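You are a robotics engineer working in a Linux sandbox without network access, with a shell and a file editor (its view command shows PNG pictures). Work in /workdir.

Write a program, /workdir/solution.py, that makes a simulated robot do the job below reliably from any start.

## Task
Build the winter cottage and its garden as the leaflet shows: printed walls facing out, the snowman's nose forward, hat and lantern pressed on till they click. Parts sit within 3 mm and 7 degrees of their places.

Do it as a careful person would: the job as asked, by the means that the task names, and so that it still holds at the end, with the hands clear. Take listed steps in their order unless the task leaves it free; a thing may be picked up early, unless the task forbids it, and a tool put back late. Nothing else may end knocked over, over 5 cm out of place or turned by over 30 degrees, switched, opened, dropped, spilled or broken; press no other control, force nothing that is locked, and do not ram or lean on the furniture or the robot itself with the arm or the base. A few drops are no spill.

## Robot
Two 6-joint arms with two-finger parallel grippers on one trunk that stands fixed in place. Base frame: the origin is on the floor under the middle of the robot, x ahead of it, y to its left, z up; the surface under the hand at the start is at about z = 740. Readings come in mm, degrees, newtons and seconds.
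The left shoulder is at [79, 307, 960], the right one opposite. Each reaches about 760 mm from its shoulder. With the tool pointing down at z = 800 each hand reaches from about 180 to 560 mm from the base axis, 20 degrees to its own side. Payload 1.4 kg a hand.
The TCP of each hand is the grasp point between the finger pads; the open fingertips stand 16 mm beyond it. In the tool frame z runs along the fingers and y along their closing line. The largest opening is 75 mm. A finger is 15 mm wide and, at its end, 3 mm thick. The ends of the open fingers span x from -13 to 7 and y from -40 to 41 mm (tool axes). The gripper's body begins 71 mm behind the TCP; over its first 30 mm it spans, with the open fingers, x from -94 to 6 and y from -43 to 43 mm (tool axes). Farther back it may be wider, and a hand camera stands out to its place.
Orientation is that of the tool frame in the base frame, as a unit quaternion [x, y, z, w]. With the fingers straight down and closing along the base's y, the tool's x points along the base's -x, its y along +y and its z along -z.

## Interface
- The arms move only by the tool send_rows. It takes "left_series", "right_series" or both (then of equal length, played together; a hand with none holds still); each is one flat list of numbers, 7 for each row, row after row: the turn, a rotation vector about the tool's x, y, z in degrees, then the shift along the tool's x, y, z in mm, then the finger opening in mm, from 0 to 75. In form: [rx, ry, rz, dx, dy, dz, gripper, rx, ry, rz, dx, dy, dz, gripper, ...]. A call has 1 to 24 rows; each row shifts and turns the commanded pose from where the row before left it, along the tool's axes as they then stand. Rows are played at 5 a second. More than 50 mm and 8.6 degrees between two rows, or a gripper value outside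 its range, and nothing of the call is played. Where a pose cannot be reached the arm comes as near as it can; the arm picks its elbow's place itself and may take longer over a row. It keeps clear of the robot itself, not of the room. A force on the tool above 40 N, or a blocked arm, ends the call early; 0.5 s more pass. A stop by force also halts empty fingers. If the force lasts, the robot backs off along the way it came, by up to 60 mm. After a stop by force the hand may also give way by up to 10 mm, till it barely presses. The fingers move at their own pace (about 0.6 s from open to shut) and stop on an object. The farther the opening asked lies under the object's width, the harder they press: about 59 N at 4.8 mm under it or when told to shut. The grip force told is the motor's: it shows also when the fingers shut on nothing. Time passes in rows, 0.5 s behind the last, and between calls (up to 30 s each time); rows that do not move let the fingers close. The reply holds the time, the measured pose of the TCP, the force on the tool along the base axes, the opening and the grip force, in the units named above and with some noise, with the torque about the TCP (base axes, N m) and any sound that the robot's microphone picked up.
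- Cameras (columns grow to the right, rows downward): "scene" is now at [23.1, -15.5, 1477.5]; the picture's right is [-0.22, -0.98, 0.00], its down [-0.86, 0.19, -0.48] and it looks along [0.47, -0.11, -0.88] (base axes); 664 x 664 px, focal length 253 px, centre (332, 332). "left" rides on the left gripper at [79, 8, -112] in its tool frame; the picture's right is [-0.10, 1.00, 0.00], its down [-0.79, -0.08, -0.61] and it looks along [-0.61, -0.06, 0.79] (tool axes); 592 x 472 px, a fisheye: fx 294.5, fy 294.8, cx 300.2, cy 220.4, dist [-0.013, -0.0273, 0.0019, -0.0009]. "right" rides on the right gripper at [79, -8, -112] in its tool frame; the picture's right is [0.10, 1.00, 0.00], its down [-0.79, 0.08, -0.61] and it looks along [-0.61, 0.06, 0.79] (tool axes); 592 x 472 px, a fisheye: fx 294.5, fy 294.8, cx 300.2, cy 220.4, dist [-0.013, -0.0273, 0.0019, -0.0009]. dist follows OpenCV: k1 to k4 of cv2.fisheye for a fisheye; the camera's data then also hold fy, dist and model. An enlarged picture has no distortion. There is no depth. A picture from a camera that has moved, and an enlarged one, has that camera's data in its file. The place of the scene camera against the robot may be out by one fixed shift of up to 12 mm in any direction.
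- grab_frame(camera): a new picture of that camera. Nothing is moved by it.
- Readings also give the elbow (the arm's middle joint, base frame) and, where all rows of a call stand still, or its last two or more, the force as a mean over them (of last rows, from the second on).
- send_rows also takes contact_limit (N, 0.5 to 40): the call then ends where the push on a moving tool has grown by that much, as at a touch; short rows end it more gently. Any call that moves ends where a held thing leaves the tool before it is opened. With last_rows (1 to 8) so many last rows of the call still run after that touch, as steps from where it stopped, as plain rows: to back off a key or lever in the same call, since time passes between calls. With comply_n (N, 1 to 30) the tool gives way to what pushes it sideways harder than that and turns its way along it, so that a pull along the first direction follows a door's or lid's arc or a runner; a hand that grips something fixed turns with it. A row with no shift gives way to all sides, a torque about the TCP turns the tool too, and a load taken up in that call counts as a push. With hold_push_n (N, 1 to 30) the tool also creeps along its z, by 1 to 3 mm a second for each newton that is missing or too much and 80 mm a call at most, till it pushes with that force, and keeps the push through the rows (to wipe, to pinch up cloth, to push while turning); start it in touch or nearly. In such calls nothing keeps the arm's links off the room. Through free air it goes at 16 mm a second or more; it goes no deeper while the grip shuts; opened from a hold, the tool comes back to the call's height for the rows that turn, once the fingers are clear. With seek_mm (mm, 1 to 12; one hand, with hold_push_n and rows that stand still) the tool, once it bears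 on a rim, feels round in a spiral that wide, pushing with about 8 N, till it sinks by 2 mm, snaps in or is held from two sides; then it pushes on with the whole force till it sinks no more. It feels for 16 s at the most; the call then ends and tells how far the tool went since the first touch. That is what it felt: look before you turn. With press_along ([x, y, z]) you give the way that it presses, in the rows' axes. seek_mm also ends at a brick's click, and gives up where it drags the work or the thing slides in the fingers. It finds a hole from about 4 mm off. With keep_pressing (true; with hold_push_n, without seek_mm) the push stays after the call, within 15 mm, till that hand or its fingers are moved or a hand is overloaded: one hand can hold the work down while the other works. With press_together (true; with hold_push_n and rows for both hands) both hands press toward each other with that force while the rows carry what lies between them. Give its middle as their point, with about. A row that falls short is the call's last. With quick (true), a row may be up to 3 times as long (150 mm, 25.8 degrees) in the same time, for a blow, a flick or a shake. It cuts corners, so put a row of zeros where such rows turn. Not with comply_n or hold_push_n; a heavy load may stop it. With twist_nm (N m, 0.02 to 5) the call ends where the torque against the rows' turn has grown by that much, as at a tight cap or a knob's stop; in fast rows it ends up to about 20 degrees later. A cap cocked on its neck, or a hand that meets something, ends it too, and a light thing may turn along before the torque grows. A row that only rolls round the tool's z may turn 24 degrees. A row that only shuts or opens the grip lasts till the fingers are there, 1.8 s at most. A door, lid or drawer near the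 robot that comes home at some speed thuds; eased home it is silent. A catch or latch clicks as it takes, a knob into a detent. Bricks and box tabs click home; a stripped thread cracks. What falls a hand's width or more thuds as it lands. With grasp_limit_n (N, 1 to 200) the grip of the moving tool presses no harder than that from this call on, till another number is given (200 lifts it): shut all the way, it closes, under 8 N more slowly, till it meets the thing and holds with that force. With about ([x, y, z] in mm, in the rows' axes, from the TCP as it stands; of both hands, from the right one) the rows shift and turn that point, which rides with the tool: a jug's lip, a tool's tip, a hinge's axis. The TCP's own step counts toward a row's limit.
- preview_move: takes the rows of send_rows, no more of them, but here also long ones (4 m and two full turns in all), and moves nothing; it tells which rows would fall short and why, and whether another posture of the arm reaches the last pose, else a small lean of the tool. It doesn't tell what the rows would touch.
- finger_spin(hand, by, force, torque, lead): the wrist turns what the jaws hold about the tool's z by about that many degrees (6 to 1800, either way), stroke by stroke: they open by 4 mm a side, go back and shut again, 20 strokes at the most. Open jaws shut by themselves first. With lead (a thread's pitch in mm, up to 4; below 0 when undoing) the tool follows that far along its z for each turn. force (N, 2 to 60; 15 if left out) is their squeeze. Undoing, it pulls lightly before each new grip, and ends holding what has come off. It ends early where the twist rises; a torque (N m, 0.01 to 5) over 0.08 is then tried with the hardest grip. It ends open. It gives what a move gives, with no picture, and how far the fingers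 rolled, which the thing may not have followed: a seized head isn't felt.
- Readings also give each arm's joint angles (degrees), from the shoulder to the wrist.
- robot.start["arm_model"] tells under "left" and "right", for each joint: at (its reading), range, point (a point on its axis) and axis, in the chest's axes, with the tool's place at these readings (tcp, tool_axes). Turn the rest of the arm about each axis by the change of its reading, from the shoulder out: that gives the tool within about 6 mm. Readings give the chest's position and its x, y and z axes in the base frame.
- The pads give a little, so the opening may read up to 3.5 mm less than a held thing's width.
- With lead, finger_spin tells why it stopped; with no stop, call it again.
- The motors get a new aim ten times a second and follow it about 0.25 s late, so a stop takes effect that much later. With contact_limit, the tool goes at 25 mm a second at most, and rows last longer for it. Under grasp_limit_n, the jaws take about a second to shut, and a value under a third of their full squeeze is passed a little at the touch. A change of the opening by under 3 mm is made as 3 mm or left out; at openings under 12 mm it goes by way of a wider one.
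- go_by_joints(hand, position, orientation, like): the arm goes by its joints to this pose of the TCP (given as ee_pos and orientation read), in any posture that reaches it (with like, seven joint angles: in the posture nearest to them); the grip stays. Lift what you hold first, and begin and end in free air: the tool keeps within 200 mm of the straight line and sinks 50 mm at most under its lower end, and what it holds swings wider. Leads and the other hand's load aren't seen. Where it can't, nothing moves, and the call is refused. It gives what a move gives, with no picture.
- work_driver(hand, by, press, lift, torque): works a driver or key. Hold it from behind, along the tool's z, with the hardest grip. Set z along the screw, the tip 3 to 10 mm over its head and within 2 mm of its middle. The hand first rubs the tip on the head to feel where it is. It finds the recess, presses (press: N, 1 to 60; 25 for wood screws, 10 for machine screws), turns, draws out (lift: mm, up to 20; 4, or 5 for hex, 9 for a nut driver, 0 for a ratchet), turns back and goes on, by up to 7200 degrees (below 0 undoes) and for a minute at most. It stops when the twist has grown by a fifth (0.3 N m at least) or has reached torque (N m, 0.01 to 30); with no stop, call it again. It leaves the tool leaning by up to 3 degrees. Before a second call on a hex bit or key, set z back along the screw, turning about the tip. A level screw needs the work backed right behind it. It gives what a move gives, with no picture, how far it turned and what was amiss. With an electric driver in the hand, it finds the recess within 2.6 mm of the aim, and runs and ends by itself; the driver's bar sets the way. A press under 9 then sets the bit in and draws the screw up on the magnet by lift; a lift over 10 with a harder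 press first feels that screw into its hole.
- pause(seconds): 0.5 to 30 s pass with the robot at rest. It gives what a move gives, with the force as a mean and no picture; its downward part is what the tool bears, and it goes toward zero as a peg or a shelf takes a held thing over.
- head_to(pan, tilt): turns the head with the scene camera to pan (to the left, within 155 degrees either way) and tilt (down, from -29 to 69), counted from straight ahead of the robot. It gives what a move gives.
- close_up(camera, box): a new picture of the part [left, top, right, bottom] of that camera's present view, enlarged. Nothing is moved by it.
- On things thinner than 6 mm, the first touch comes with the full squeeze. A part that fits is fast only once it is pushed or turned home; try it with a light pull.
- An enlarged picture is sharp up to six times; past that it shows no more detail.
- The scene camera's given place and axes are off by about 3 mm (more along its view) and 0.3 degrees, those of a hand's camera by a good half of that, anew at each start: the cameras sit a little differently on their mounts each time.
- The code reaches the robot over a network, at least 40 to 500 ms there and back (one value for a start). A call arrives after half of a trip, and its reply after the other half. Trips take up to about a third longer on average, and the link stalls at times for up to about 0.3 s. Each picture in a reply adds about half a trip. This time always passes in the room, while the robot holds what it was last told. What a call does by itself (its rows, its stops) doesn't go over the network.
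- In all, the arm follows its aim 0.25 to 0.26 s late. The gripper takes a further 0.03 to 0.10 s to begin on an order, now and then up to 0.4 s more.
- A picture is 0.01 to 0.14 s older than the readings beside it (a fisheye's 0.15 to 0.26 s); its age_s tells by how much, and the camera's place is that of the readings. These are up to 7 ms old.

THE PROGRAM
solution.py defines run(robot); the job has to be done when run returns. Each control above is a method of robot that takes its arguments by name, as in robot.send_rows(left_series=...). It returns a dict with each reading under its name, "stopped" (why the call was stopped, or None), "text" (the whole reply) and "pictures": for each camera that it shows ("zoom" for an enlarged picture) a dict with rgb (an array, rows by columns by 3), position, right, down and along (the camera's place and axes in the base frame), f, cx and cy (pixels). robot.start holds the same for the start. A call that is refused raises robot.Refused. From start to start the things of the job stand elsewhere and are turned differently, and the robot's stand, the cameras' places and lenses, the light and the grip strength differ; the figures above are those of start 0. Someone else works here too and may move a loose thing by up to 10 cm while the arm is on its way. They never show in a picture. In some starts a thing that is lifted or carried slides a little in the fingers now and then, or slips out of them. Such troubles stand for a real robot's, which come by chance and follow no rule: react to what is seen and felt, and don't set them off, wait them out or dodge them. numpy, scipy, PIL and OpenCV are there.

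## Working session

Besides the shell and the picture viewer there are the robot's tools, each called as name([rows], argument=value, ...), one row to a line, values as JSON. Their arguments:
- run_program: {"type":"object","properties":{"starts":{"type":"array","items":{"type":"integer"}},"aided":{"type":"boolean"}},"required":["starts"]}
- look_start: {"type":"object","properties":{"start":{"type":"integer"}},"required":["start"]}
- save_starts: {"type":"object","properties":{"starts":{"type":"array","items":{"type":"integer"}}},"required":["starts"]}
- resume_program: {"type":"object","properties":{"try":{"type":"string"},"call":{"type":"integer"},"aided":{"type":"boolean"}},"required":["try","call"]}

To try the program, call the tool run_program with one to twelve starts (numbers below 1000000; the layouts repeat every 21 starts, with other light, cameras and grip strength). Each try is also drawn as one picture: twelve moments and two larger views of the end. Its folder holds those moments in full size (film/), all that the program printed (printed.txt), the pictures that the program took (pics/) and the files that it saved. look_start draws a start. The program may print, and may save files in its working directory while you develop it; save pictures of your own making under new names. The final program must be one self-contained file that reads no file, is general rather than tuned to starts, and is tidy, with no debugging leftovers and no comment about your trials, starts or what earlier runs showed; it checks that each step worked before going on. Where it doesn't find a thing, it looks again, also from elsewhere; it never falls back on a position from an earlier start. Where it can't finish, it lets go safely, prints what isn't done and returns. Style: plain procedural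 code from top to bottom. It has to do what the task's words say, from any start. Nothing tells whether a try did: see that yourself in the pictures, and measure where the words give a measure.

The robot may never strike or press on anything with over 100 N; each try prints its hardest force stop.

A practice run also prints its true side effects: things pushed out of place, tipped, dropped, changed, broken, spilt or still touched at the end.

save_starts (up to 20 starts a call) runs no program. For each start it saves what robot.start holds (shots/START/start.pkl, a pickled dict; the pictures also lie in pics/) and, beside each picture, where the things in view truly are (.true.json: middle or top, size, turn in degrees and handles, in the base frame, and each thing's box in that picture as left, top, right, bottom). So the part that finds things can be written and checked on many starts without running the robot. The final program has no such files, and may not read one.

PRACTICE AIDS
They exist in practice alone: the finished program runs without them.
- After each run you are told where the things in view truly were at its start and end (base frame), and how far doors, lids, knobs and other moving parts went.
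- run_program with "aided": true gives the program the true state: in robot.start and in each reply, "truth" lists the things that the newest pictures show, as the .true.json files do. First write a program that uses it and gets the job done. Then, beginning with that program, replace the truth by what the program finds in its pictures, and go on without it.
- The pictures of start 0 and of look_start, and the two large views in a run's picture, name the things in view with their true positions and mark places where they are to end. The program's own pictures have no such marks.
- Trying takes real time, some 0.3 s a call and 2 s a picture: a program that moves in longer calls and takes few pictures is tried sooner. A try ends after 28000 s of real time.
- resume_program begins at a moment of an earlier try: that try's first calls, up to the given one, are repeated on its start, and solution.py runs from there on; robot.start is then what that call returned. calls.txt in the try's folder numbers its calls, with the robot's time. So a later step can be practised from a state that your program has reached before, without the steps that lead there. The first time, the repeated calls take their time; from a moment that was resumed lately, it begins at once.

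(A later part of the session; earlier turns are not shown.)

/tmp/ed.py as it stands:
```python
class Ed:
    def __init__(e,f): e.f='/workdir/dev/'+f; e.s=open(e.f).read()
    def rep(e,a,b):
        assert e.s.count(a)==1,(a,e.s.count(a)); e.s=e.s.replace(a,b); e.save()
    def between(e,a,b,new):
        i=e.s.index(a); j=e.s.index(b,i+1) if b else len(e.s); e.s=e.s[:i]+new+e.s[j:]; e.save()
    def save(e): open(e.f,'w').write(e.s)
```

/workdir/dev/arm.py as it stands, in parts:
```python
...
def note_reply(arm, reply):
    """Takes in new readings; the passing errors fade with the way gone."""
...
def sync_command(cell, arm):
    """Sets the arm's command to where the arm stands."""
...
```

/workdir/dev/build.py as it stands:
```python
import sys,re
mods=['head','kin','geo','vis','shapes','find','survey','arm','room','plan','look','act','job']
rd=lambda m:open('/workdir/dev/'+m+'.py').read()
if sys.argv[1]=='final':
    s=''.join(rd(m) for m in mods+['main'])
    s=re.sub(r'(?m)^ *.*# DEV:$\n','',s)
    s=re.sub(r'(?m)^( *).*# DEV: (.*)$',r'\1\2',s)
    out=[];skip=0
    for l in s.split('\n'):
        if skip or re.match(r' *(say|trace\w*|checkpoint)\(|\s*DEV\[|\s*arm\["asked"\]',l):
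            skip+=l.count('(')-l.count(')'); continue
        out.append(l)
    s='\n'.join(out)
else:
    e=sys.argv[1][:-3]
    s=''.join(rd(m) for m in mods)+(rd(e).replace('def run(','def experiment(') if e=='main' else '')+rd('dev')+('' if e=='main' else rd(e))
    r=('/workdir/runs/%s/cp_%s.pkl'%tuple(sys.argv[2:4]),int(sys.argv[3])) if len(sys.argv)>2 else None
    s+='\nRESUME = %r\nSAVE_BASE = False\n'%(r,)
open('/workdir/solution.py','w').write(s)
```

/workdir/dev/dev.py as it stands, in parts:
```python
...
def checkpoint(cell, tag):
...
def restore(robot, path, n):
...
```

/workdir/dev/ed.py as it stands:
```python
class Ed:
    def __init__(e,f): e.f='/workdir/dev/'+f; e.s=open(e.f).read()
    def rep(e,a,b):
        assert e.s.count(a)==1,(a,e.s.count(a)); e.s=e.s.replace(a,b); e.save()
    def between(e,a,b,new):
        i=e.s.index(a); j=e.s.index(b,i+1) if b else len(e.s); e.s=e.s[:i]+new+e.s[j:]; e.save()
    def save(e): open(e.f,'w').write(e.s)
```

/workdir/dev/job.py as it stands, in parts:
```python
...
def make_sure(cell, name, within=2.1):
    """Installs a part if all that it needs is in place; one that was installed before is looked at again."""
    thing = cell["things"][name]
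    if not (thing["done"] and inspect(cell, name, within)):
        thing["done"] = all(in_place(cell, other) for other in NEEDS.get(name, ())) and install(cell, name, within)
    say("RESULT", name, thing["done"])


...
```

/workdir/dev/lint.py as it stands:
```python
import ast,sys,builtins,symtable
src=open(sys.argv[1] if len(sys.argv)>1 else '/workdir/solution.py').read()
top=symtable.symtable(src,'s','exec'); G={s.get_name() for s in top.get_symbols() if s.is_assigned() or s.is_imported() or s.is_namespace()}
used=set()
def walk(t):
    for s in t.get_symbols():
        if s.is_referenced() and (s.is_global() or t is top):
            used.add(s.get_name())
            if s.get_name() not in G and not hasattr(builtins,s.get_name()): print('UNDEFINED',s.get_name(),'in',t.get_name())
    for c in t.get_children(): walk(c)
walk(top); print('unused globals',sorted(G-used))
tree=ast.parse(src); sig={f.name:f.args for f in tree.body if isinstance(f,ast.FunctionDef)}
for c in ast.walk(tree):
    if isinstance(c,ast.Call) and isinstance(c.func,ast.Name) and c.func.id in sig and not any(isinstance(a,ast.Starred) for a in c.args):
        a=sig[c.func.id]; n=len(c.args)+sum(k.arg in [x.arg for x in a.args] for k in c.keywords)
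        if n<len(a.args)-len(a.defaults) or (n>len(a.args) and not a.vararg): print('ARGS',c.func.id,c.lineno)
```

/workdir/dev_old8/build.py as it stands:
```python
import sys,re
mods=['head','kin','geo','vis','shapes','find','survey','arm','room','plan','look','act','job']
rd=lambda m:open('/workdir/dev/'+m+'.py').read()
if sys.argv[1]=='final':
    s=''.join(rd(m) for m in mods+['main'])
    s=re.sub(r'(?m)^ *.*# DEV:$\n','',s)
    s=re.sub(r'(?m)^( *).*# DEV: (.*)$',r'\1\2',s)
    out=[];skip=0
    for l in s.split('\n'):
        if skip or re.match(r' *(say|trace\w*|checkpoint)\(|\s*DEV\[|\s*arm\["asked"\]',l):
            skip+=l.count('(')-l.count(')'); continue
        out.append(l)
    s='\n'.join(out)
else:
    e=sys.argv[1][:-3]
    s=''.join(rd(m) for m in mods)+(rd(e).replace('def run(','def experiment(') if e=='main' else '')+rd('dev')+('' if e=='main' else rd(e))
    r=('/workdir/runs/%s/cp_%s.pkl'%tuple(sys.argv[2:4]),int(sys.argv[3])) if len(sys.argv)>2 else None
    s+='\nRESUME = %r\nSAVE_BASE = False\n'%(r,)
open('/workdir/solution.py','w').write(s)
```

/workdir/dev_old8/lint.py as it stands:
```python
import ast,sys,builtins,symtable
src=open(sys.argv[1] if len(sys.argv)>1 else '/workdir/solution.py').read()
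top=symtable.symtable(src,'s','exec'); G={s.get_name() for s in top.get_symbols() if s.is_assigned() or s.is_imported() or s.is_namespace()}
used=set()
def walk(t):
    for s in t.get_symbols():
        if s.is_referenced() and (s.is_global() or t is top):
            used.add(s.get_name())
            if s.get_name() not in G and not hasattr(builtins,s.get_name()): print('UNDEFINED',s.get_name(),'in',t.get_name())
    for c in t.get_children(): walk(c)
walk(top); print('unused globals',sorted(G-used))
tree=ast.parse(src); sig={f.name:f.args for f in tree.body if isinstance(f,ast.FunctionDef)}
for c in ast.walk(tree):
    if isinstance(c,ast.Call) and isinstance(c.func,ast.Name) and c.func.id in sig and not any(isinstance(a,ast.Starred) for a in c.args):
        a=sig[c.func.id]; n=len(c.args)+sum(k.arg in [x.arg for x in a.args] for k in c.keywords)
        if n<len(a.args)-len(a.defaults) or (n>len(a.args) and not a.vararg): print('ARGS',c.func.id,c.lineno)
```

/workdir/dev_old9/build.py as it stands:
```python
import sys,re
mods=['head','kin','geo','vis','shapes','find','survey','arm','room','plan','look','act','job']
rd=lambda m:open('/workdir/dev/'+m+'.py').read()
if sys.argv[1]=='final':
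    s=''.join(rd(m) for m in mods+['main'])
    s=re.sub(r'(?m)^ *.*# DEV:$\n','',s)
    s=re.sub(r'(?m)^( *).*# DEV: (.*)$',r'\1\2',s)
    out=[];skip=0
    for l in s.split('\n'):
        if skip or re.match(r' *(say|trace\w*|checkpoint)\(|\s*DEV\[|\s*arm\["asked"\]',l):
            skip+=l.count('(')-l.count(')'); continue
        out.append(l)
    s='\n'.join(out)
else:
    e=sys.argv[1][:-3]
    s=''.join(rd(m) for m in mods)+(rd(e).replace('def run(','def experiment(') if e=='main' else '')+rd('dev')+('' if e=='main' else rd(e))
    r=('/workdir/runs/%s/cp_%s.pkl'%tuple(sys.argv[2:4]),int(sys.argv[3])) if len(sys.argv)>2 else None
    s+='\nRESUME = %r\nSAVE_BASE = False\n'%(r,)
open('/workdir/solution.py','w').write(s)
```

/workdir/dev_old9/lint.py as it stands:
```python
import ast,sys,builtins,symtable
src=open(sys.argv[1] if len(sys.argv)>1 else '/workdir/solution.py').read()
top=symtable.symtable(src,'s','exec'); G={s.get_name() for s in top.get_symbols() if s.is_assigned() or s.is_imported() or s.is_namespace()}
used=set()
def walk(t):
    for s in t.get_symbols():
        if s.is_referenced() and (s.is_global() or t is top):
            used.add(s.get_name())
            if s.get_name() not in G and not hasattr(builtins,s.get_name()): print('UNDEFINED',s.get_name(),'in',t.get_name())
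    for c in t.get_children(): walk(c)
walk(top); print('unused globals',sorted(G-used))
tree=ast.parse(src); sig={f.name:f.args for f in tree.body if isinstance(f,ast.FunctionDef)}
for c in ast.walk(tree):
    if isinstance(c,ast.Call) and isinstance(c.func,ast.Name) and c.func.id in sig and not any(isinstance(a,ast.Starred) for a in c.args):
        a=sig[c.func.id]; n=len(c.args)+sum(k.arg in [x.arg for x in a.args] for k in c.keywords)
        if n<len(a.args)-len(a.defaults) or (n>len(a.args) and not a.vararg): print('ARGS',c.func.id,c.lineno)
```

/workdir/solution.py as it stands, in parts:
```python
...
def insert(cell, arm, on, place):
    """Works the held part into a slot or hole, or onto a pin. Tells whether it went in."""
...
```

```bash
cd /workdir/dev; cat plan.py; cat shapes.py
```

```text
# ---------------------------------------------------------------- choosing grips

GRIPS = {  # heights on the part where it may be pinched, where along the fingers, its width there, the squeeze (N)
    "tea light": ([13.5], 11, 36, 20), "roof": ([66], 7, 18, 30),
    "window gable": ([55, 68], 4, 3, 40), "door gable": ([55, 68], 4, 3, 40), "side wall": ([42], 4, 3, 40),
    "fence": ([17], 6, 3, 40), "gate post": ([30], 6, 12, 30),
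    "green tree": ([18.8], 11, 31.6, 22), "teal tree": ([18.8], 11, 28.8, 22), "gold tree": ([18.8], 11, 24.4, 22),
    "snowman body": ([25.5], 9, 28.6, 25), "lamp post": ([23], 11, 10.4, 30),
    "snowman head": ([8.5], 11.5, 22, 25), "hat": ([9.5], 11.5, 14, 40), "lantern": ([4.5], 12, 15, 55)}
END_GRIPS = {"fence": ([15], 9, 68, 40), "lantern": ([10.5], 13, 21, 15)}  # the same, from end to end
FLAT = WALLS + ("fence",)


def likenesses(kind):
    """The turns about its own z that leave a part looking the same."""
    count = 36 if kind in ROUND else {"gate post": 4, "fence": 2, "roof": 2}.get(kind, 1)
    return np.array([pose(turn("z", 360 * k / count)) for k in range(count)])


def hold_of(kind, grip):
    """With the tool at this pose in a part's axes: the heights for it, where along the fingers, the width, the squeeze."""
    by_ends = kind in END_GRIPS and abs(grip[2 if kind in ROUND else 0, 1]) > 0.7
    return (END_GRIPS if by_ends else GRIPS)[kind]


def grips_of(cell, kind):
    """The tool poses in which a part may be held, in the part's axes, and how much each is disliked."""
    if kind not in cell["grips"]:
        spins = range(0, 360 // len(likenesses(kind)), 90 if kind in ("roof", "fence") else 180)
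        leans = range(-75, 76, 5) if kind in FLAT else range(-130, 131, 5)
        if kind == "snowman head":
            spins, leans = (70, 80, 90, 100, 110, 250, 270, 290), leans[::2]
        turns = [(turn("z", spin) @ turn("y", -lean), min((lean / 22) ** 2, 4 + abs(lean) / 22))
                 for spin in spins for lean in leans]
        if kind == "lantern":
            turns += [(turn("z", spin) @ turn("x", roll), 3) for spin in (0, 5) for roll in (90, -90)]
        poses, costs = [], []
        for R, cost in turns:
            R = R @ DOWN
            heights, pad, width, _ = hold_of(kind, R)
            solids = hand_shape("right", width + 3)["solids"]
            by_ends = width != GRIPS[kind][2]
            cost += 6 * by_ends + (6 * (R[1, 0] > 0) + 5 * R[0, 0] ** 2) * (kind == "snowman head")
            for k, height in enumerate(heights):
                grip = pose(R, (0, 0, height) - R @ (2 * (pad > 12.5), 0, pad))
                if (distance_to(solids, apply(inv(grip), cell["forms"][kind]["skin"][:, :3])) > 0).all():
                    poses.append(grip)
                    costs.append(cost + 0.3 * k)
        cell["grips"][kind] = np.array(poses), np.array(costs)
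    return cell["grips"][kind]


def grip_costs(cell, kind, T, gap, maps, failed=(), leeway=0):
    """For each hand and grip, the least cost of holding a part that stands at T, and the tool's pose for it.

    gap: by how much the fingers are to open beyond the part; failed: (hand, tool pose) that didn't work there.
    """
    grips = grips_of(cell, kind)[0]
    poses = T @ likenesses(kind) @ grips[:, None]
    widths = np.array([hold_of(kind, grip)[2] for grip in grips])
    costs = np.zeros((2,) + poses.shape[:2])
    for k, hand in enumerate(SIDE):
        for width in set(widths):
            some = poses[widths == width]
            costs[k, widths == width] = pose_costs(cell["arms"][hand], some.reshape(-1, 4, 4),
                                                   min(width + gap - 1.5 * leeway, 75), maps, leeway).reshape(some.shape[:2])
        for other, tool in failed:
            if other == hand:
                costs[k] += 1 + 5 * np.exp(((poses[..., :3, :3] * tool[:3, :3]).sum((2, 3)) - 3) / 0.3)
    return costs.min(2), poses[np.arange(len(grips)), costs.argmin(2)]


def pose_on(cell, on, place):
    """The pose of a place given in the axes of the thing named, or else of the robot. A pin faces as the base does."""
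    if on is None:
        return place
    T = cell["things"][on]["T"]
    return T @ pose(turn("z", 0 if on in BOARDS else heading(cell["things"]["base"]["T"]) - heading(T))) @ place


def apart(thing, A, B):
    """How far two poses of a part are from each other: at its foot and its middle in mm, and in degrees."""
    alike = A @ likenesses(thing["kind"])
    off = inv(alike[(alike[:, :3, :3] * B[:3, :3]).sum((1, 2)).argmax()]) @ B
    angles = np.degrees(rotvec(off[:3, :3])) * (1, 1, thing["kind"] not in ROUND)
    return np.linalg.norm([off[:3, 3], middle_of(thing, off) - thing["form"]["centre"], angles], axis=1)


def free_spots(cell, name, maps, count):
    """Places on the table, in reach of both hands where possible, with room all round for a part."""
    free = (maps[..., 0] == 0).astype(np.uint8)
    free[:int(cell["front"] - MAP_CORNER[0])] = 0
    points = grid(230, 560, -420, 360, 10, TABLE).reshape(-1, 3)
    room = height_at(cv2.distanceTransform(free, cv2.DIST_L2, 3), points) - TABLE
    room -= 0.8 * cell["things"][name]["form"]["radius"]
    worth = np.where(room > 10, np.minimum(room, 45) - 0.08 * np.hypot(points[:, 0] - 340, points[:, 1]), -np.inf)
    spots = []
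    while len(spots) < count and np.isfinite(worth.max()):
        spots.append(points[worth.argmax()])
        worth[np.linalg.norm(points - spots[-1], axis=1) < 70] = -np.inf
    return spots


def stopovers(cell, name, maps):
    """Where a part may be put down for a new grip: (the board that it then stands in, its place)."""
    form, kind = cell["things"][name]["form"], cell["things"][name]["kind"]
    if kind in FLAT:
        slots = [("base", pose(turn("z", a), (x, y, 0))) for x, y, a in SLOTS.values()]
        slots += [("rack", pose(None, (x, y, 0))) for x, y in RACK_SLOTS]
        return [(on, place @ pose(turn("z", a))) for on, place in slots for a in (0, 180)[:2 // len(likenesses(kind))]
                if height_at(maps[..., 0], apply(pose_on(cell, on, place), grid(-41, 41, 0, 0, 2))).max() < TABLE + 20]
    rests, found = [(a, b) for a, b in RESTS[kind][2] if not 120 < b < 170], []
    if "tree" in kind and cell["things"][name]["T"][2, 2] < 0.9:
        rests += [(0, 4), (0, 8)]  # let go that little aslant, a tree rights itself
    for spot in free_spots(cell, name, maps, 5):
        for a, b in rests:
            T = at_rest(form, turn("x", a) @ turn("y", b), TABLE)
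            T[:2, 3] -= apply(T, form["centre"])[:2]
            yaws = [0] if kind in ROUND and abs(T[2, 2]) > 0.999 else range(0, 360, 30)
            found += [(None, pose(turn("z", yaw), spot * (1, 1, 0)) @ T) for yaw in yaws]
    return found


def plan_move(cell, name, later=None, leeway=0):
    """The first leg of the cheapest way to bring a part to its place, with stopovers if need be, or None.

    With later, which is the cell as it will be by then, the part is to wait at its first stopover.
    """
    thing = cell["things"][name]
    kind, maps = thing["kind"], room_maps(cell, [name])
    maps_then = room_maps(later, [name]) if later else maps
    dislike = grips_of(cell, kind)[1]
    take, tools = grip_costs(cell, kind, thing["T"], 11, maps, thing["failed takes"], leeway)
    goal = pose_on(later or cell, *STEPS[name])
    onward = grip_costs(cell, kind, goal, 7, maps_then, thing["failed puts"], leeway)[0] + dislike
    stops, leg, target = [STEPS[name]], onward + (np.inf if later else 0), np.zeros(take.shape, int)
    if (take + leg).min() > 16 and np.isfinite(take).any():
        maps = np.maximum(maps, maps_then)
        stops += stopovers(cell, name, maps)
        poses = [pose_on(cell, *stop) for stop in stops[1:]]
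        rests = np.array([grip_costs(cell, kind, T, 11, maps, thing["failed stops"])[0] for T in poses])
        risks = np.array([10 + min(30 * np.hypot(*T[2, :2]), 4) if T[2, 2] > 0 else 14 for T in poses])
        for _ in range(3 if poses else 0):
            through = rests + dislike + ((rests + onward).min((1, 2)) + risks)[:, None, None]
            target = np.where(through.min(0) < leg, through.argmin(0) + 1, target)
            leg, onward = np.minimum(leg, through.min(0)), np.minimum(onward, through.min(0))
    best = np.unravel_index((take + leg).argmin(), take.shape)
    if not np.isfinite((take + leg)[best]):
        return plan_move(cell, name, later, leeway + 1) if leeway < 2 else None
    return {"arm": cell["arms"][list(SIDE)[best[0]]], "tool": tools[best], "stop": stops[target[best]],
            "last leg": target[best] == 0, "cost": (take + leg)[best] + 12 * leeway}


def as_built(cell, name, board=None, T=None):
    """A copy of the cell as it will be when a part's turn comes, and with a board drawn to T."""
    later = dict(cell, things={other: dict(thing) for other, thing in cell["things"].items()})
    if board:
        move_board(later, board, T)
    for other in list(STEPS)[:list(STEPS).index(name)]:
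        later["things"][other].update(T=pose_on(later, *STEPS[other]), on="base")
    return later


def plan_drag(cell, board):
    """Where to draw a board if a flat part's place in it is barely in reach; else None."""
    things, now = cell["things"], cell["things"][board]["T"]
    places = {name: STEPS[name][1] if board == "base" else inv(now) @ thing["T"]
              for name, thing in standing(cell).items() if thing["on"] == "rack"}

    def costs_at(T):
        for name, place in places.items():
            kind, maps = things[name]["kind"], room_maps(as_built(cell, name, board, T), [name])
            for spare in (8, 0):
                costs = grip_costs(cell, kind, pose(None, (spare, 0, 0)) @ T @ place, 11 if board == "rack" else 7, maps)[0]
                cost = (costs + grips_of(cell, kind)[1]).min() + 8 - spare
                if np.isfinite(cost):
                    break
            yield np.clip(cost - 5, 0, 30)

    costs = list(costs_at(now))
    if max(costs, default=0) < 5:
        return None
    members = [other for other, thing in things.items() if other == board or thing["on"] == board]
    others = widened(height_map(cell, members), 3)
    boards = widened(height_map(cell, [other for other in things if other == board or other not in BOARDS]), 3)
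    choices = [(sum(costs) - 2, None)]
    for back in (15, 28, 40):
        for angle in (0, -10, 10, -19, 19):
            T = pose(None, (-back, 0, 0)) @ things[board]["home"] @ pose(turn("z", angle))
            outline = apply(T, things[board]["form"]["skin"][:, :3])
            if (height_at(boards, outline) == TABLE).all():
                effort = 0.02 * back + (0.2 if board == "base" else 0.05) * abs(angle)
                choices.append((sum(costs_at(T)) + effort + 3 * (height_at(others, outline) > TABLE).any(), T))
    return min(choices, key=lambda choice: choice[0])[1]


def plan_handle(cell, board, T):
    """By which of its walls, and how held, a board is best drawn to T: (name, arm, tool's pose), or None."""
    choices, arms = [(np.inf, None)], list(cell["arms"].values())
    for name, thing in standing(cell).items():
        if thing["on"] == board and thing["kind"] in WALLS:
            costs, tools = grip_costs(cell, thing["kind"], thing["T"], 11, room_maps(cell, [name]), thing["failed takes"])
            costs += grips_of(cell, thing["kind"])[1]
            costs += [strain(arm, T @ inv(cell["things"][board]["T"]) @ tools[k]) for k, arm in enumerate(arms)]
            k = np.unravel_index(costs.argmin(), costs.shape)
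            choices.append((costs[k], (name, arms[k[0]], tools[k])))
    return min(choices, key=lambda choice: choice[0])[1]


def plan_aside(cell, name, board=None, T=None):
    """The move that puts a loose part aside if it will be hard to take in its turn, or a board is to run into it."""
    thing, later = cell["things"][name], as_built(cell, name, board, T)
    if thing["T"] is None or thing["on"]:
        return None
    then = plan_move(later, name)
    cost = then["cost"] if then else np.inf
    if board and distance_to(cell["forms"][board]["solids"], apply(inv(T) @ thing["T"], thing["form"]["skin"][:, :3])).min() < 4:
        cost = np.inf
    move = plan_move(cell, name, later) if cost > 18 else None
    return move if move and move["cost"] < cost - 3 else None


# ---------------------------------------------------------------- the kit

SLOTS = {"door": (0, 0.5, 0), "back": (0, 69.5, 180), "left": (-38.5, 35, -90), "right": (38.5, 35, 90),
         "front left": (-68, -76, 0), "front right": (68, -76, 0),
         "far left": (-117, -34, -90), "far right": (117, -34, 90)}
HOLES = {"green tree": (-94, 56), "teal tree": (94, 56), "gold tree": (-78, -16), "lamp post": (-38, -38),
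         "snowman body": (70, -34)}
GATE = [(-23, -76), (23, -76)]
RECESS = (0, 35)
RACK_SLOTS = [(x, y) for x in (-52, 52) for y in (-60, -20, 20, 60)]
HOLDER_HOLES = [(-60, 55), (0, 55), (60, 55), (-60, -5), (0, -5)]
HOLDER_POSTS = [(-60, -59), (0, -59)]
PEG_DEPTH, RECESS_DEPTH = 10.0, 4.0


def paint(form, material, x0, x1, y0, y1, z0, z1):
    inside = ((form["skin"][:, :3] >= (x0, y0, z0)) & (form["skin"][:, :3] <= (x1, y1, z1))).all(1)
    form["materials"] = np.where(inside, material, form["materials"])


def base_shape():
    marks = [loop_marks(rectangle(0, 0, 260, 180, 0), 6, 1), circle_marks(18.7, 0, RECESS, 3, -1)]
    for x, y, angle in SLOTS.values():
        marks.append(loop_marks(rectangle(x, y, *((3.6, 41) if angle % 180 else (41, 3.6)), 0), 3, -1))
    marks += [circle_marks(9.5, 0, hole, 2.5, -1) for hole in HOLES.values()]
    marks += [loop_marks(rectangle(x, y, 13, 13, 0), 2.5, -1) for x, y in GATE]
    form = shape([(box(-130, 130, -90, 90, -18, 0), "")], marks, step=7)
    paint(form, "snow", -129, 129, -89, 89, -1, 1)
    paint(form, "", -45, 45, -82, 75, -1, 1)
    for x, y in HOLES.values():
        paint(form, "", x - 11, x + 11, y - 11, y + 11, -1, 1)
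        paint(form, "hole", x - 6, x + 6, y - 6, y + 6, -1, 1)
    return form


def rack_shape():
    marks = [loop_marks(rectangle(0, 0, 190, 160, 0), 6)]
    return shape([(box(-95, 95, -80, 80, -16, 0), "")], marks, step=7)


def holder_shape():
    marks = [loop_marks(rectangle(0, 0, 170, 160, 0), 6)] + [circle_marks(9.5, 0, c, 2.5, -1) for c in HOLDER_HOLES]
    return shape([(box(-85, 85, -80, 80, -12, 0), "")], marks, step=7)


def leaflet_shape():
    sheet = rectangle(0, 148.5, 420, 297, 0)
    corners = apply(pose(turn("x", 60)), sheet)
    marks = loop_marks(sheet, 8, 1) @ np.kron(np.eye(3), turn("x", 60).T)
    return whole([solid(np.vstack([corners, corners * (1, 0, 0) + (0, 190, 0)]))], [marks], [], None, [])


def upright(outline, y):
    return [(x, y, z) for x, z in outline]


def flat_shape(outlines, edge, material, prints=()):
    """A part of 3 mm board with a tab: convex outlines, the outer edge, and printed fields on the face toward -y."""
    tab = [(-20, 0), (-20, -10), (20, -10), (20, 0)]
    pieces = [(np.array(upright(o, -1.5) + upright(o, 1.5), float), material) for o in list(outlines) + [tab]]
    marks = [loop_marks(upright(edge + tab, y)) for y in (-1.5, 1.5)]
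    marks += [line_marks((x, -1.5, z), (x, 1.5, z), 1.0, trim=0.3) for x, z in edge + tab[1:3]]
    for _, x0, x1, z0, z1 in prints:
        marks.append(loop_marks(upright([(x0, z0), (x1, z0), (x1, z1), (x0, z1)], -1.5)))
    form = shape(pieces, marks)
    if prints:
        paint(form, "blue", -39, 39, -2, -1.4, 1, 97)
    for colour, x0, x1, z0, z1 in prints:
        paint(form, "", x0 - 2, x1 + 2, -2, -1.4, z0 - 2, z1 + 2)
        paint(form, colour, x0 + 3, x1 - 3, -2, -1.4, z0 + 3, z1 - 3)
    return form


def wall_shape(outline, prints):
    return flat_shape([outline], outline, "", prints)


def fence_shape():
    pickets = [[(x + 4, 0), (x + 4, 26.5), (x, 30.5), (x - 4, 26.5), (x - 4, 0)] for x in range(30, -31, -12)]
    rails = [[(-34, z0), (34, z0), (34, z1), (-34, z1)] for z0, z1 in ((0, 7), (16, 21))]
    edge = [(34, 0)]
    for picket in pickets:
        edge += [(picket[0][0], 21)] + picket[1:4] + [(picket[4][0], 21)]
    return flat_shape(pickets + rails, edge + [(-34, 0)], "white")


def roof_shape():
    pieces, marks = [(box(-9, 9, -9, 9, 44, 75), "")], []
    for s in (-1, 1):
        section = [(0, 53.1), (51 * s, 2.1), (48.9 * s, 0), (0, 48.9)]
        pieces.append((np.array(upright(section, -46) + upright(section, 46)), "purple"))
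        marks += [line_marks((x, -46, z), (x, 46, z)) for x, z in section[1:3]]
        marks += [line_marks(*upright(ends, y)) for y in (-46, 46) for ends in (section[:2], section[2:])]
        marks += [line_marks((9 * s, y, 45), (9 * s, y, 75)) for y in (-9, 9)]
    form = shape(pieces, marks + [loop_marks(rectangle(0, 0, 18, 18, 75))], step=4)
    paint(form, "", -16, 16, -47, 47, 0, 76)
    paint(form, "white", -7, 7, -45, -10, 46, 54)
    paint(form, "white", -7, 7, 10, 45, 46, 54)
    form["materials"][form["skin"][:, 5] < 0.3] = ""
    return form


def tube(r, z0, z1):
    return [(r, z0), (r, z1)]


FOOT = [(8.3, 0), (9, 0.8), (9, 13)]


def tree_shape(colour, radius, height):
    levels = np.linspace(18.5, height - 12.7, 5)
    tiers = [[(low * radius, z0), (high * radius, z1)] for low, high, z0, z1
             in zip((1.05, 0.92, 0.73, 0.56), (0.83, 0.66, 0.54, 0.4), levels, levels[1:])]
    tiers.append([(5.5, levels[-1]), (0.5, height)])
    return turned_shape([(FOOT, ""), (tube(4, 13, 18.5), "")] + [(tier, colour) for tier in tiers],
                        FOOT[1:] + [tiers[0][0]], step=2.5)


def head_shape():
    nose = apply(pose(turn("x", 90), (0, 0, 8.3)), np.vstack([ring(2.2, 10.5, 8), ring(0.5, 17, 8)]))
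    marks = [line_marks((2.1 * s, -11, 8.3), (0.5 * s, -17, 8.3), 0.5) for s in (-1, 1)]
    for s in (-1, 1):
        eye = pose(turn("z", 22.5 * s) @ turn("x", 71), (0, 0, 8.5))
        rim = circle_marks(1.15, 10.9, bright=-1)
        marks.append(np.hstack([apply(eye, rim[:, :3]), rim[:, 3:] @ np.kron(np.eye(2), eye[:3, :3].T)]))
    form = turned_shape([], [(6.65, 17.1), (2.35, 17.1), (6.65, -0.1), (2.35, -0.1)], [(nose, "orange")], marks, 1.0,
                        [(10.75, 8.5, 0, 17)])
    paint(form, "", -3.5, 3.5, -3.5, 3.5, -1, 18)
    for x in (-4.2, 4.2):
        paint(form, "black", x - 0.7, x + 0.7, -12, -5, 11.4, 12.8)
    paint(form, "black", -1.6, 1.6, -1.6, 1.6, -1, 18)
    return form


def gate_post_shape():
    marks = [loop_marks(rectangle(0, 0, 12, 12, z), 1.5) for z in (0, 44)]
    marks += [line_marks((x, y, 0), (x, y, 44)) for x in (-6, 6) for y in (-6, 6)]
    return turned_shape([], [], [(box(-6, 6, -6, 6, 0, 44), "red")], marks, globes=[(4.5, 48, 44, 52.5)])


def kit_shapes():
    gable = [(40, 0), (40, 58), (0, 98), (-40, 58), (-40, 0)]
    side = [(32.5, 0), (32.5, 56.5), (-32.5, 56.5), (-32.5, 0)]
    return {
        "base": base_shape(), "rack": rack_shape(), "holder": holder_shape(), "leaflet": leaflet_shape(),
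        "door gable": wall_shape(gable, [("red", -13.5, 13.5, 0.5, 45)]),
        "window gable": wall_shape(gable, [("yellow", -31, -7, 17, 45), ("yellow", 7, 31, 17, 45)]),
        "side wall": wall_shape(side, [("yellow", -14.5, 14.5, 16, 44)]),
        "fence": fence_shape(), "roof": roof_shape(), "gate post": gate_post_shape(), "snowman head": head_shape(),
        "green tree": tree_shape("green", 15.8, 97.4), "teal tree": tree_shape("teal", 14.4, 79.4),
        "gold tree": tree_shape("gold", 12.2, 61),
        "tea light": turned_shape([(tube(18, 0, 17), "white"), ([(2, 17), (4, 24), (3, 30), (0.5, 36)], "orange")],
                                  [(18, 0), (18, 17)]),
        "snowman body": turned_shape([(FOOT, "white"), (tube(9.6, 37, 39.5), "red"), (tube(2, 39.5, 63.5), "")],
                                     [FOOT[1], (9.6, 37), (9.6, 39.5), (2, 63.5)], globes=[(14.3, 25.5, 13, 37)]),
        "lamp post": turned_shape([(profile, "black") for profile in (
            FOOT, [(5.2, 13), (5.2, 25), (3.3, 30)], tube(3.3, 30, 60.2), [(3.3, 60.2), (4.8, 62.2), (4.8, 64)],
            [(2, 64), (2, 69), (1.3, 70)])], FOOT[1:] + [(4.8, 64), (1.3, 70)]),
        "hat": turned_shape([(tube(10.5, 0, 1.6), "black"), ([(6.6, 1.6), (7, 13.5)], "black")],
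                            [(10.5, 0), (10.5, 1.6), (7, 13.5)], step=1.5),
        "lantern": turned_shape([(tube(6.72, 0, 6), "yellow"), ([(6.72, 6), (7.5, 13.2)], "yellow"),
                                 ([(8.45, 13.2), (8.45, 14.5), (1.9, 19.1)], "black"), ([(1.9, 19.1), (1.2, 21.2)], "black")],
                                [(6.72, 0), (2.3, 0), (7.5, 13.2), (8.45, 13.2), (8.45, 14.5)], step=1.5)}


def finger_corners(sign, opening):
    tip = [(16, -3, 3), (-4, -22, 6), (-30, -46, 13)]
    root = [(-30, -46, 13), (-52, -94, 23), (-70, -94, 23)]
    return [np.array([(x, sign * (opening / 2 + y), z) for z, back, thick in rows for x in (back, 7)
                      for y in (0, thick)], float) for rows in (tip, root)]


def hand_shape(hand, opening):
    y = 8 * SIDE[hand]
    pieces = finger_corners(-1, opening) + finger_corners(1, opening)
    pieces += [box(-94, 6, -43, 43, -88, -66), np.vstack([ring(30, z, 8, (-44, 0)) for z in (-145, -88)]),
               box(-20, 72, y - 8, y + 8, -128, -117)]
    return whole([solid(corners) for corners in pieces], [], [], None, [])


def building_steps():
    """The parts in the leaflet's order, each with what it sits on and its pose on that."""
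    def slot(name):
        x, y, angle = SLOTS[name]
        return "base", pose(turn("z", angle), (x, y, 0))

    steps = {"tea light": ("base", pose(None, RECESS + (-RECESS_DEPTH,))),
             "door gable": slot("door"), "window gable": slot("back"),
             "side wall 1": slot("right"), "side wall 2": slot("left"), "roof": ("base", pose(None, RECESS + (49.1,)))}
    for name in ("green tree", "teal tree", "gold tree", "snowman body", "lamp post"):
        steps[name] = "base", pose(None, HOLES[name] + (-PEG_DEPTH,))
    for name, on, height in (("lantern", "lamp post", 64), ("snowman head", "snowman body", 39.5),
                             ("hat", "snowman body", 56.5)):
        steps[name] = on, pose(None, (0, 0, height))
    for k, place in enumerate(GATE):
        steps["gate post %d" % (k + 1)] = "base", pose(None, place + (-PEG_DEPTH,))
    for k, place in enumerate(("far right", "far left", "front right", "front left")):
        steps["fence %d" % (k + 1)] = slot(place)
    return steps


STEPS = building_steps()
```

```bash
cd /workdir/dev; cat > e20.py <<'EOF'
CASES = {538: ("033_start121/cp_262.pkl", ["green tree", "teal tree", "gold tree"])}
def experiment(robot):
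    t = min(CASES, key=lambda t: abs(t - robot.start["t"]))
    path, steps = CASES[t]
    cell = restore(robot, "/workdir/runs/" + path, 262)
    for arm in cell["arms"].values():
        note_reply(arm, robot.start)
        sync_command(cell, arm)
    for name in steps:
        make_sure(cell, name)
    checkpoint(cell, "end")
EOF
python3 build.py e20.py; python3 lint.py
```

```text
unused globals ['DRAGS', 'RESUME', 'copy', 'draw_near', 'os', 'prepare', 'run', 'sys', 'trace_miss', 'truth', 'which_start']
```

resume_program(try="033_start121", call=262)

```text
start 121: the program ran to its end; ended at 720 s after 101 calls; force stops 0; side effects: none; picture: runs/037_start121/film.png
truly, at the start (base frame, mm): snowy garden base middle [438.0, 4.0, 749.0], turned -91.0 degrees; door gable middle [522.0, 303.0, 800.0], turned -91.0 degrees; window gable middle [562.0, 302.0, 800.0], turned -91.0 degrees; side wall middle [442.0, 305.0, 780.0], turned -91.0 degrees; side wall middle [482.0, 304.0, 780.0], turned -91.0 degrees; picket fence middle [440.0, 201.0, 767.0], turned -91.0 degrees; picket fence middle [480.0, 200.0, 767.0], turned -91.0 degrees; picket fence middle [520.0, 199.0, 767.0], turned -91.0 degrees; picket fence middle [560.0, 198.0, 767.0], turned -91.0 degrees; cottage roof middle [323.0, 234.0, 778.0], turned -118.0 degrees; battery tea light middle [285.0, -152.0, 758.0], turned -152.0 degrees; green paper tree middle [271.0, -224.0, 788.0], turned -51.0 degrees; teal paper tree middle [550.0, -265.0, 784.0], turned -90.0 degrees; gold paper tree middle [665.0, -260.0, 770.0], turned -63.0 degrees; snowman body middle [331.0, -225.0, 772.0], turned -135.0 degrees; snowman head middle [343.0, -317.0, 749.0], turned 57.0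 degrees
truly, at the end (base frame, mm): snowy garden base middle [438.0, 4.0, 749.0], turned -91.0 degrees; door gable middle [439.0, 3.0, 802.0], turned -91.0 degrees; window gable middle [508.0, 2.0, 802.0], turned 89.0 degrees; side wall middle [474.0, 41.0, 782.0], turned 179.0 degrees; picket fence middle [440.0, 201.0, 767.0], turned -91.0 degrees; picket fence middle [480.0, 200.0, 767.0], turned -91.0 degrees; picket fence middle [520.0, 199.0, 767.0], turned -91.0 degrees; picket fence middle [560.0, 198.0, 767.0], turned -91.0 degrees; cottage roof middle [473.0, 2.0, 844.0], turned -91.0 degrees; green paper tree middle [496.0, 97.0, 796.0], turned -32.0 degrees; gold paper tree middle [424.0, 82.0, 778.0], turned -105.0 degrees; snowman body middle [331.0, -225.0, 772.0], turned -135.0 degrees; snowman head middle [343.0, -317.0, 749.0], turned 57.0 degrees; lamp post middle [480.0, -395.0, 775.0], turned 72.0 degrees; gate post middle [435.0, -205.0, 772.0], turned -90.0 degrees; gate post middle [435.0, -265.0, 772.0], turned -90.0 degrees
```

```bash
cd /workdir; grep -v "inch \|fit base" runs/037_start121/log.txt | cut -c1-170 | head -120
```

```text
[264 540s] plan green tree left goal 2.5 [ 67.  61.  64.  26.  84. -11.]
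[267 548s] fit holder             share 0.88 n 560 surprise 0.4 d [-0.5 -0.5 -0.2] [0.  0.1 0.1]
[268 548s] fit green tree         share 0.75 n 173 col 0.83 surprise 1.5 d [ 0.3 -3.1 -0.2] [-0.3  0.1 -0. ] sd [0.05 0.3  0.3 ]
[268 548s] fit green tree         share 0.75 n 173 col 0.83 surprise 1.2 d [ 0.3 -1.5 -0.2] [-0.3  0.1 -0. ] sd [0.05 0.3  0.3 ]
[271 557s] gripped green tree 29.7 17.8
[276 567s] fit held green tree    share 0.78 n 140 col 0.00 surprise 1.6 d [ 0.5 -1.1 -1. ] [0.5 0.4 0. ] sd [0.13 0.28 0.18]
[280 574s] dip to [ 0.  0. 10.  0.  0.] off [ 0.6 -0.2  8.1]
[281 575s] steer to [ 0.6 -0.2  4. ] off [ 2.  -1.5  1.5] [-5.9, 1.0, 3.4] 29.7
[282 577s] steer to [ 1.  -0.8 -2. ] off [ 1.6 -0.8 -2.3] [1.8, 0.2, 4.6] 29.7
[282 577s] IN green tree attempt 0 high -2.3
[287 583s] fit green tree         share 0.70 n 156 col 0.84 surprise 1.1 d [ 0.3  0.1 -0.8] [ 0.3  0.1 -0. ] sd [0.2  0.43 0.42]
[287 583s] check green tree shift 0.9 angle 0.3 True
[287 583s] RESULT green tree True
[287 583s] plan teal tree right goal 1.2 [ 3. 60. 61. 49. 89. -7.]
[292 597s] fit holder             share 0.79 n 361 surprise 0.7 d [ 1.5 -0.5  0.1] [-0.  -0.1 -0.2]
[293 597s] fit teal tree          share 0.72 n 111 col 0.85 surprise 0.5 d [-0.2  0.3  0. ] [-0.2 -0.1 -0. ] sd [0.21 0.07 0.33]
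[297 607s] gripped teal tree 25.9 17.7
[302 617s] fit held teal tree     share 0.79 n 116 col 0.00 surprise 1.6 d [ 0.5  0.6 -0.9] [-1.   0.9  0.1] sd [0.27 0.1  0.28]
[311 632s] dip to [ 0.  0. 10.  0.  0.] off [-1.2 -0.3  8.1]
[312 633s] steer to [-1.2 -0.3  4. ] off [0.6 1.3 6. ] [-5.4, -3.5, 1.7] 25.9
[313 635s] steer to [ 0.3  0.6 -2. ] off [-0.4  0.6 -1.9] [-4.8, -2.8, 3.6] 25.9
[313 635s] IN teal tree attempt 0 high -1.9
[318 640s] fit teal tree          share 0.73 n 117 col 0.82 surprise 0.4 d [-0.1 -0.2  0.2] [ 0.  -0.1 -0. ] sd [0.36 0.1  0.52]
[318 640s] check teal tree shift 0.3 angle 0.1 True
[318 640s] RESULT teal tree True
[318 640s] plan gold tree right goal 8.0 [ 2. 65. 57. 23. 86. -6.]
[319 647s] ASTRAY right wanted [ 4.1 54.2 64.1 21.4 88.7 -3.7] off [-0.1 -0.1 -1.1  0.8 -0.3 -0.1] 6.8
[323 650s] fit gold tree          share 0.54 n 152 col 0.77 surprise 0.4 d [-0.9  0.7  0.2] [0. 0. 0.] sd [0.41 0.12 0.36]
[323 650s] fit gold tree          share 0.52 n 152 col 0.77 surprise 0.5 d [-0.5 -0.2  0.4] [0.1 0.  0. ] sd [0.4  0.11 0.35]
[327 659s] gripped gold tree 22.0 18.2
[328 662s] ASTRAY right wanted [ 4.  57.6 66.9 15.5 88.5 -4. ] off [ 0.1  0.7 -0.1 -0.2  0.1  0. ] 6.7
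[332 674s] ASTRAY right wanted [ 56.3  63.   50.1  59.  127.1  87.4] off [ 0.1 -0.7  0.1 -0.   0.2  0.1] 6.5
[336 677s] fit held gold tree     share 0.58 n 137 col 0.00 surprise 0.8 d [-0.   0.5 -0.2] [-0.4  0.2  0. ] sd [0.34 0.2  0.2 ]
[342 688s] dip to [ 0.  0. 10.  0.  0.] off [-0.5 -0.1 10.9]
[343 689s] steer to [-0.5 -0.1  4. ] off [-2.2  0.2 10.5] [4.1, 9.8, 6.0] 22.0
[343 689s] touch 0.9 trim [-0.3  0.   0.9]
[344 691s] steer to [-1.4  0.2 16. ] off [-2.5 -0.4 17.9] [-2.8, -6.7, -0.9] 22.0
[347 693s] fit held gold tree     share 0.50 n 137 col 0.00 surprise 1.0 d [-0.4  0.7 -0. ] [-0.1  0.4  0. ] sd [0.46 0.23 0.27]
[347 693s] fit held gold tree     share 0.63 n 135 col 0.00 surprise 1.3 d [-3.4  1.4  1.5] [-2.1 -0.1 -0.2] sd [0.36 0.16 0.2 ]
[349 698s] dip to [ 0.   2.  10.9  0.   5. ] off [ 0.7  1.8 11.1]
[349 698s] touch 0.2 trim [-0.3  0.   1. ]
[350 702s] steer to [0. 0. 4.] off [-1.  -0.9  9.9] [1.2, 3.6, 4.8] 22.0
[351 703s] steer to [-1.  -0.9 16. ] off [-0.2 -4.6 13. ] [4.6, 7.5, -1.4] 22.0
[354 706s] fit held gold tree     share 0.56 n 137 col 0.00 surprise 0.9 d [-0.2  0.6 -0.1] [-0.4  0.3  0. ] sd [0.37 0.19 0.21]
[355 708s] dip to [ 0.   2.  10.9  0.   5. ] off [-0.8  1.5  9.9]
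[355 708s] touch -1.0 trim [-0.2  0.   0.6]
[356 712s] steer to [0. 0. 4.] off [-3.7 -0.3  0.7] [2.8, 2.4, 2.4] 22.0
[357 713s] steer to [-1.9 -0.2 -2. ] off [-2.9  0.9 -0.3] [-0.8, -2.0, 3.9] 22.0
[357 713s] IN gold tree attempt 2 high -0.3
[362 718s] fit gold tree          share 0.50 n 113 col 0.49 surprise 1.1 d [0.3 0.3 0.9] [ 0.1 -0.1 -0. ] sd [0.42 0.22 0.39]
[362 718s] check gold tree shift 1.0 angle 0.1 True
[362 718s] RESULT gold tree True
[363 720s] CHECKPOINT end cpu 9 MB 187
```

```bash
cd /workdir; cp -r dev dev_old10; cd dev; python3 - <<'EOF'
import sys; sys.path.insert(0,'/workdir/dev')
from ed import Ed
e=Ed('plan.py'); e.rep('"teal tree": ([18.8], 11, 28.8, 22)','"teal tree": ([18.8], 11, 28.3, 22)')
EOF
grep -n "28.3" plan.py; python3 build.py final; python3 lint.py; cp ../solution.py /tmp/final_try.py; wc /tmp/final_try.py; python3 build.py main.py; python3 lint.py; tail -3 ../solution.py
```

```text
9:    "green tree": ([18.8], 11, 31.6, 22), "teal tree": ([18.8], 11, 28.3, 22), "gold tree": ([18.8], 11, 24.4, 22),
unused globals ['run']
  2730  18315 135795 /tmp/final_try.py
unused globals ['copy', 'os', 'run', 'sys', 'trace_miss', 'truth', 'which_start']

RESUME = None
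SAVE_BASE = False
```

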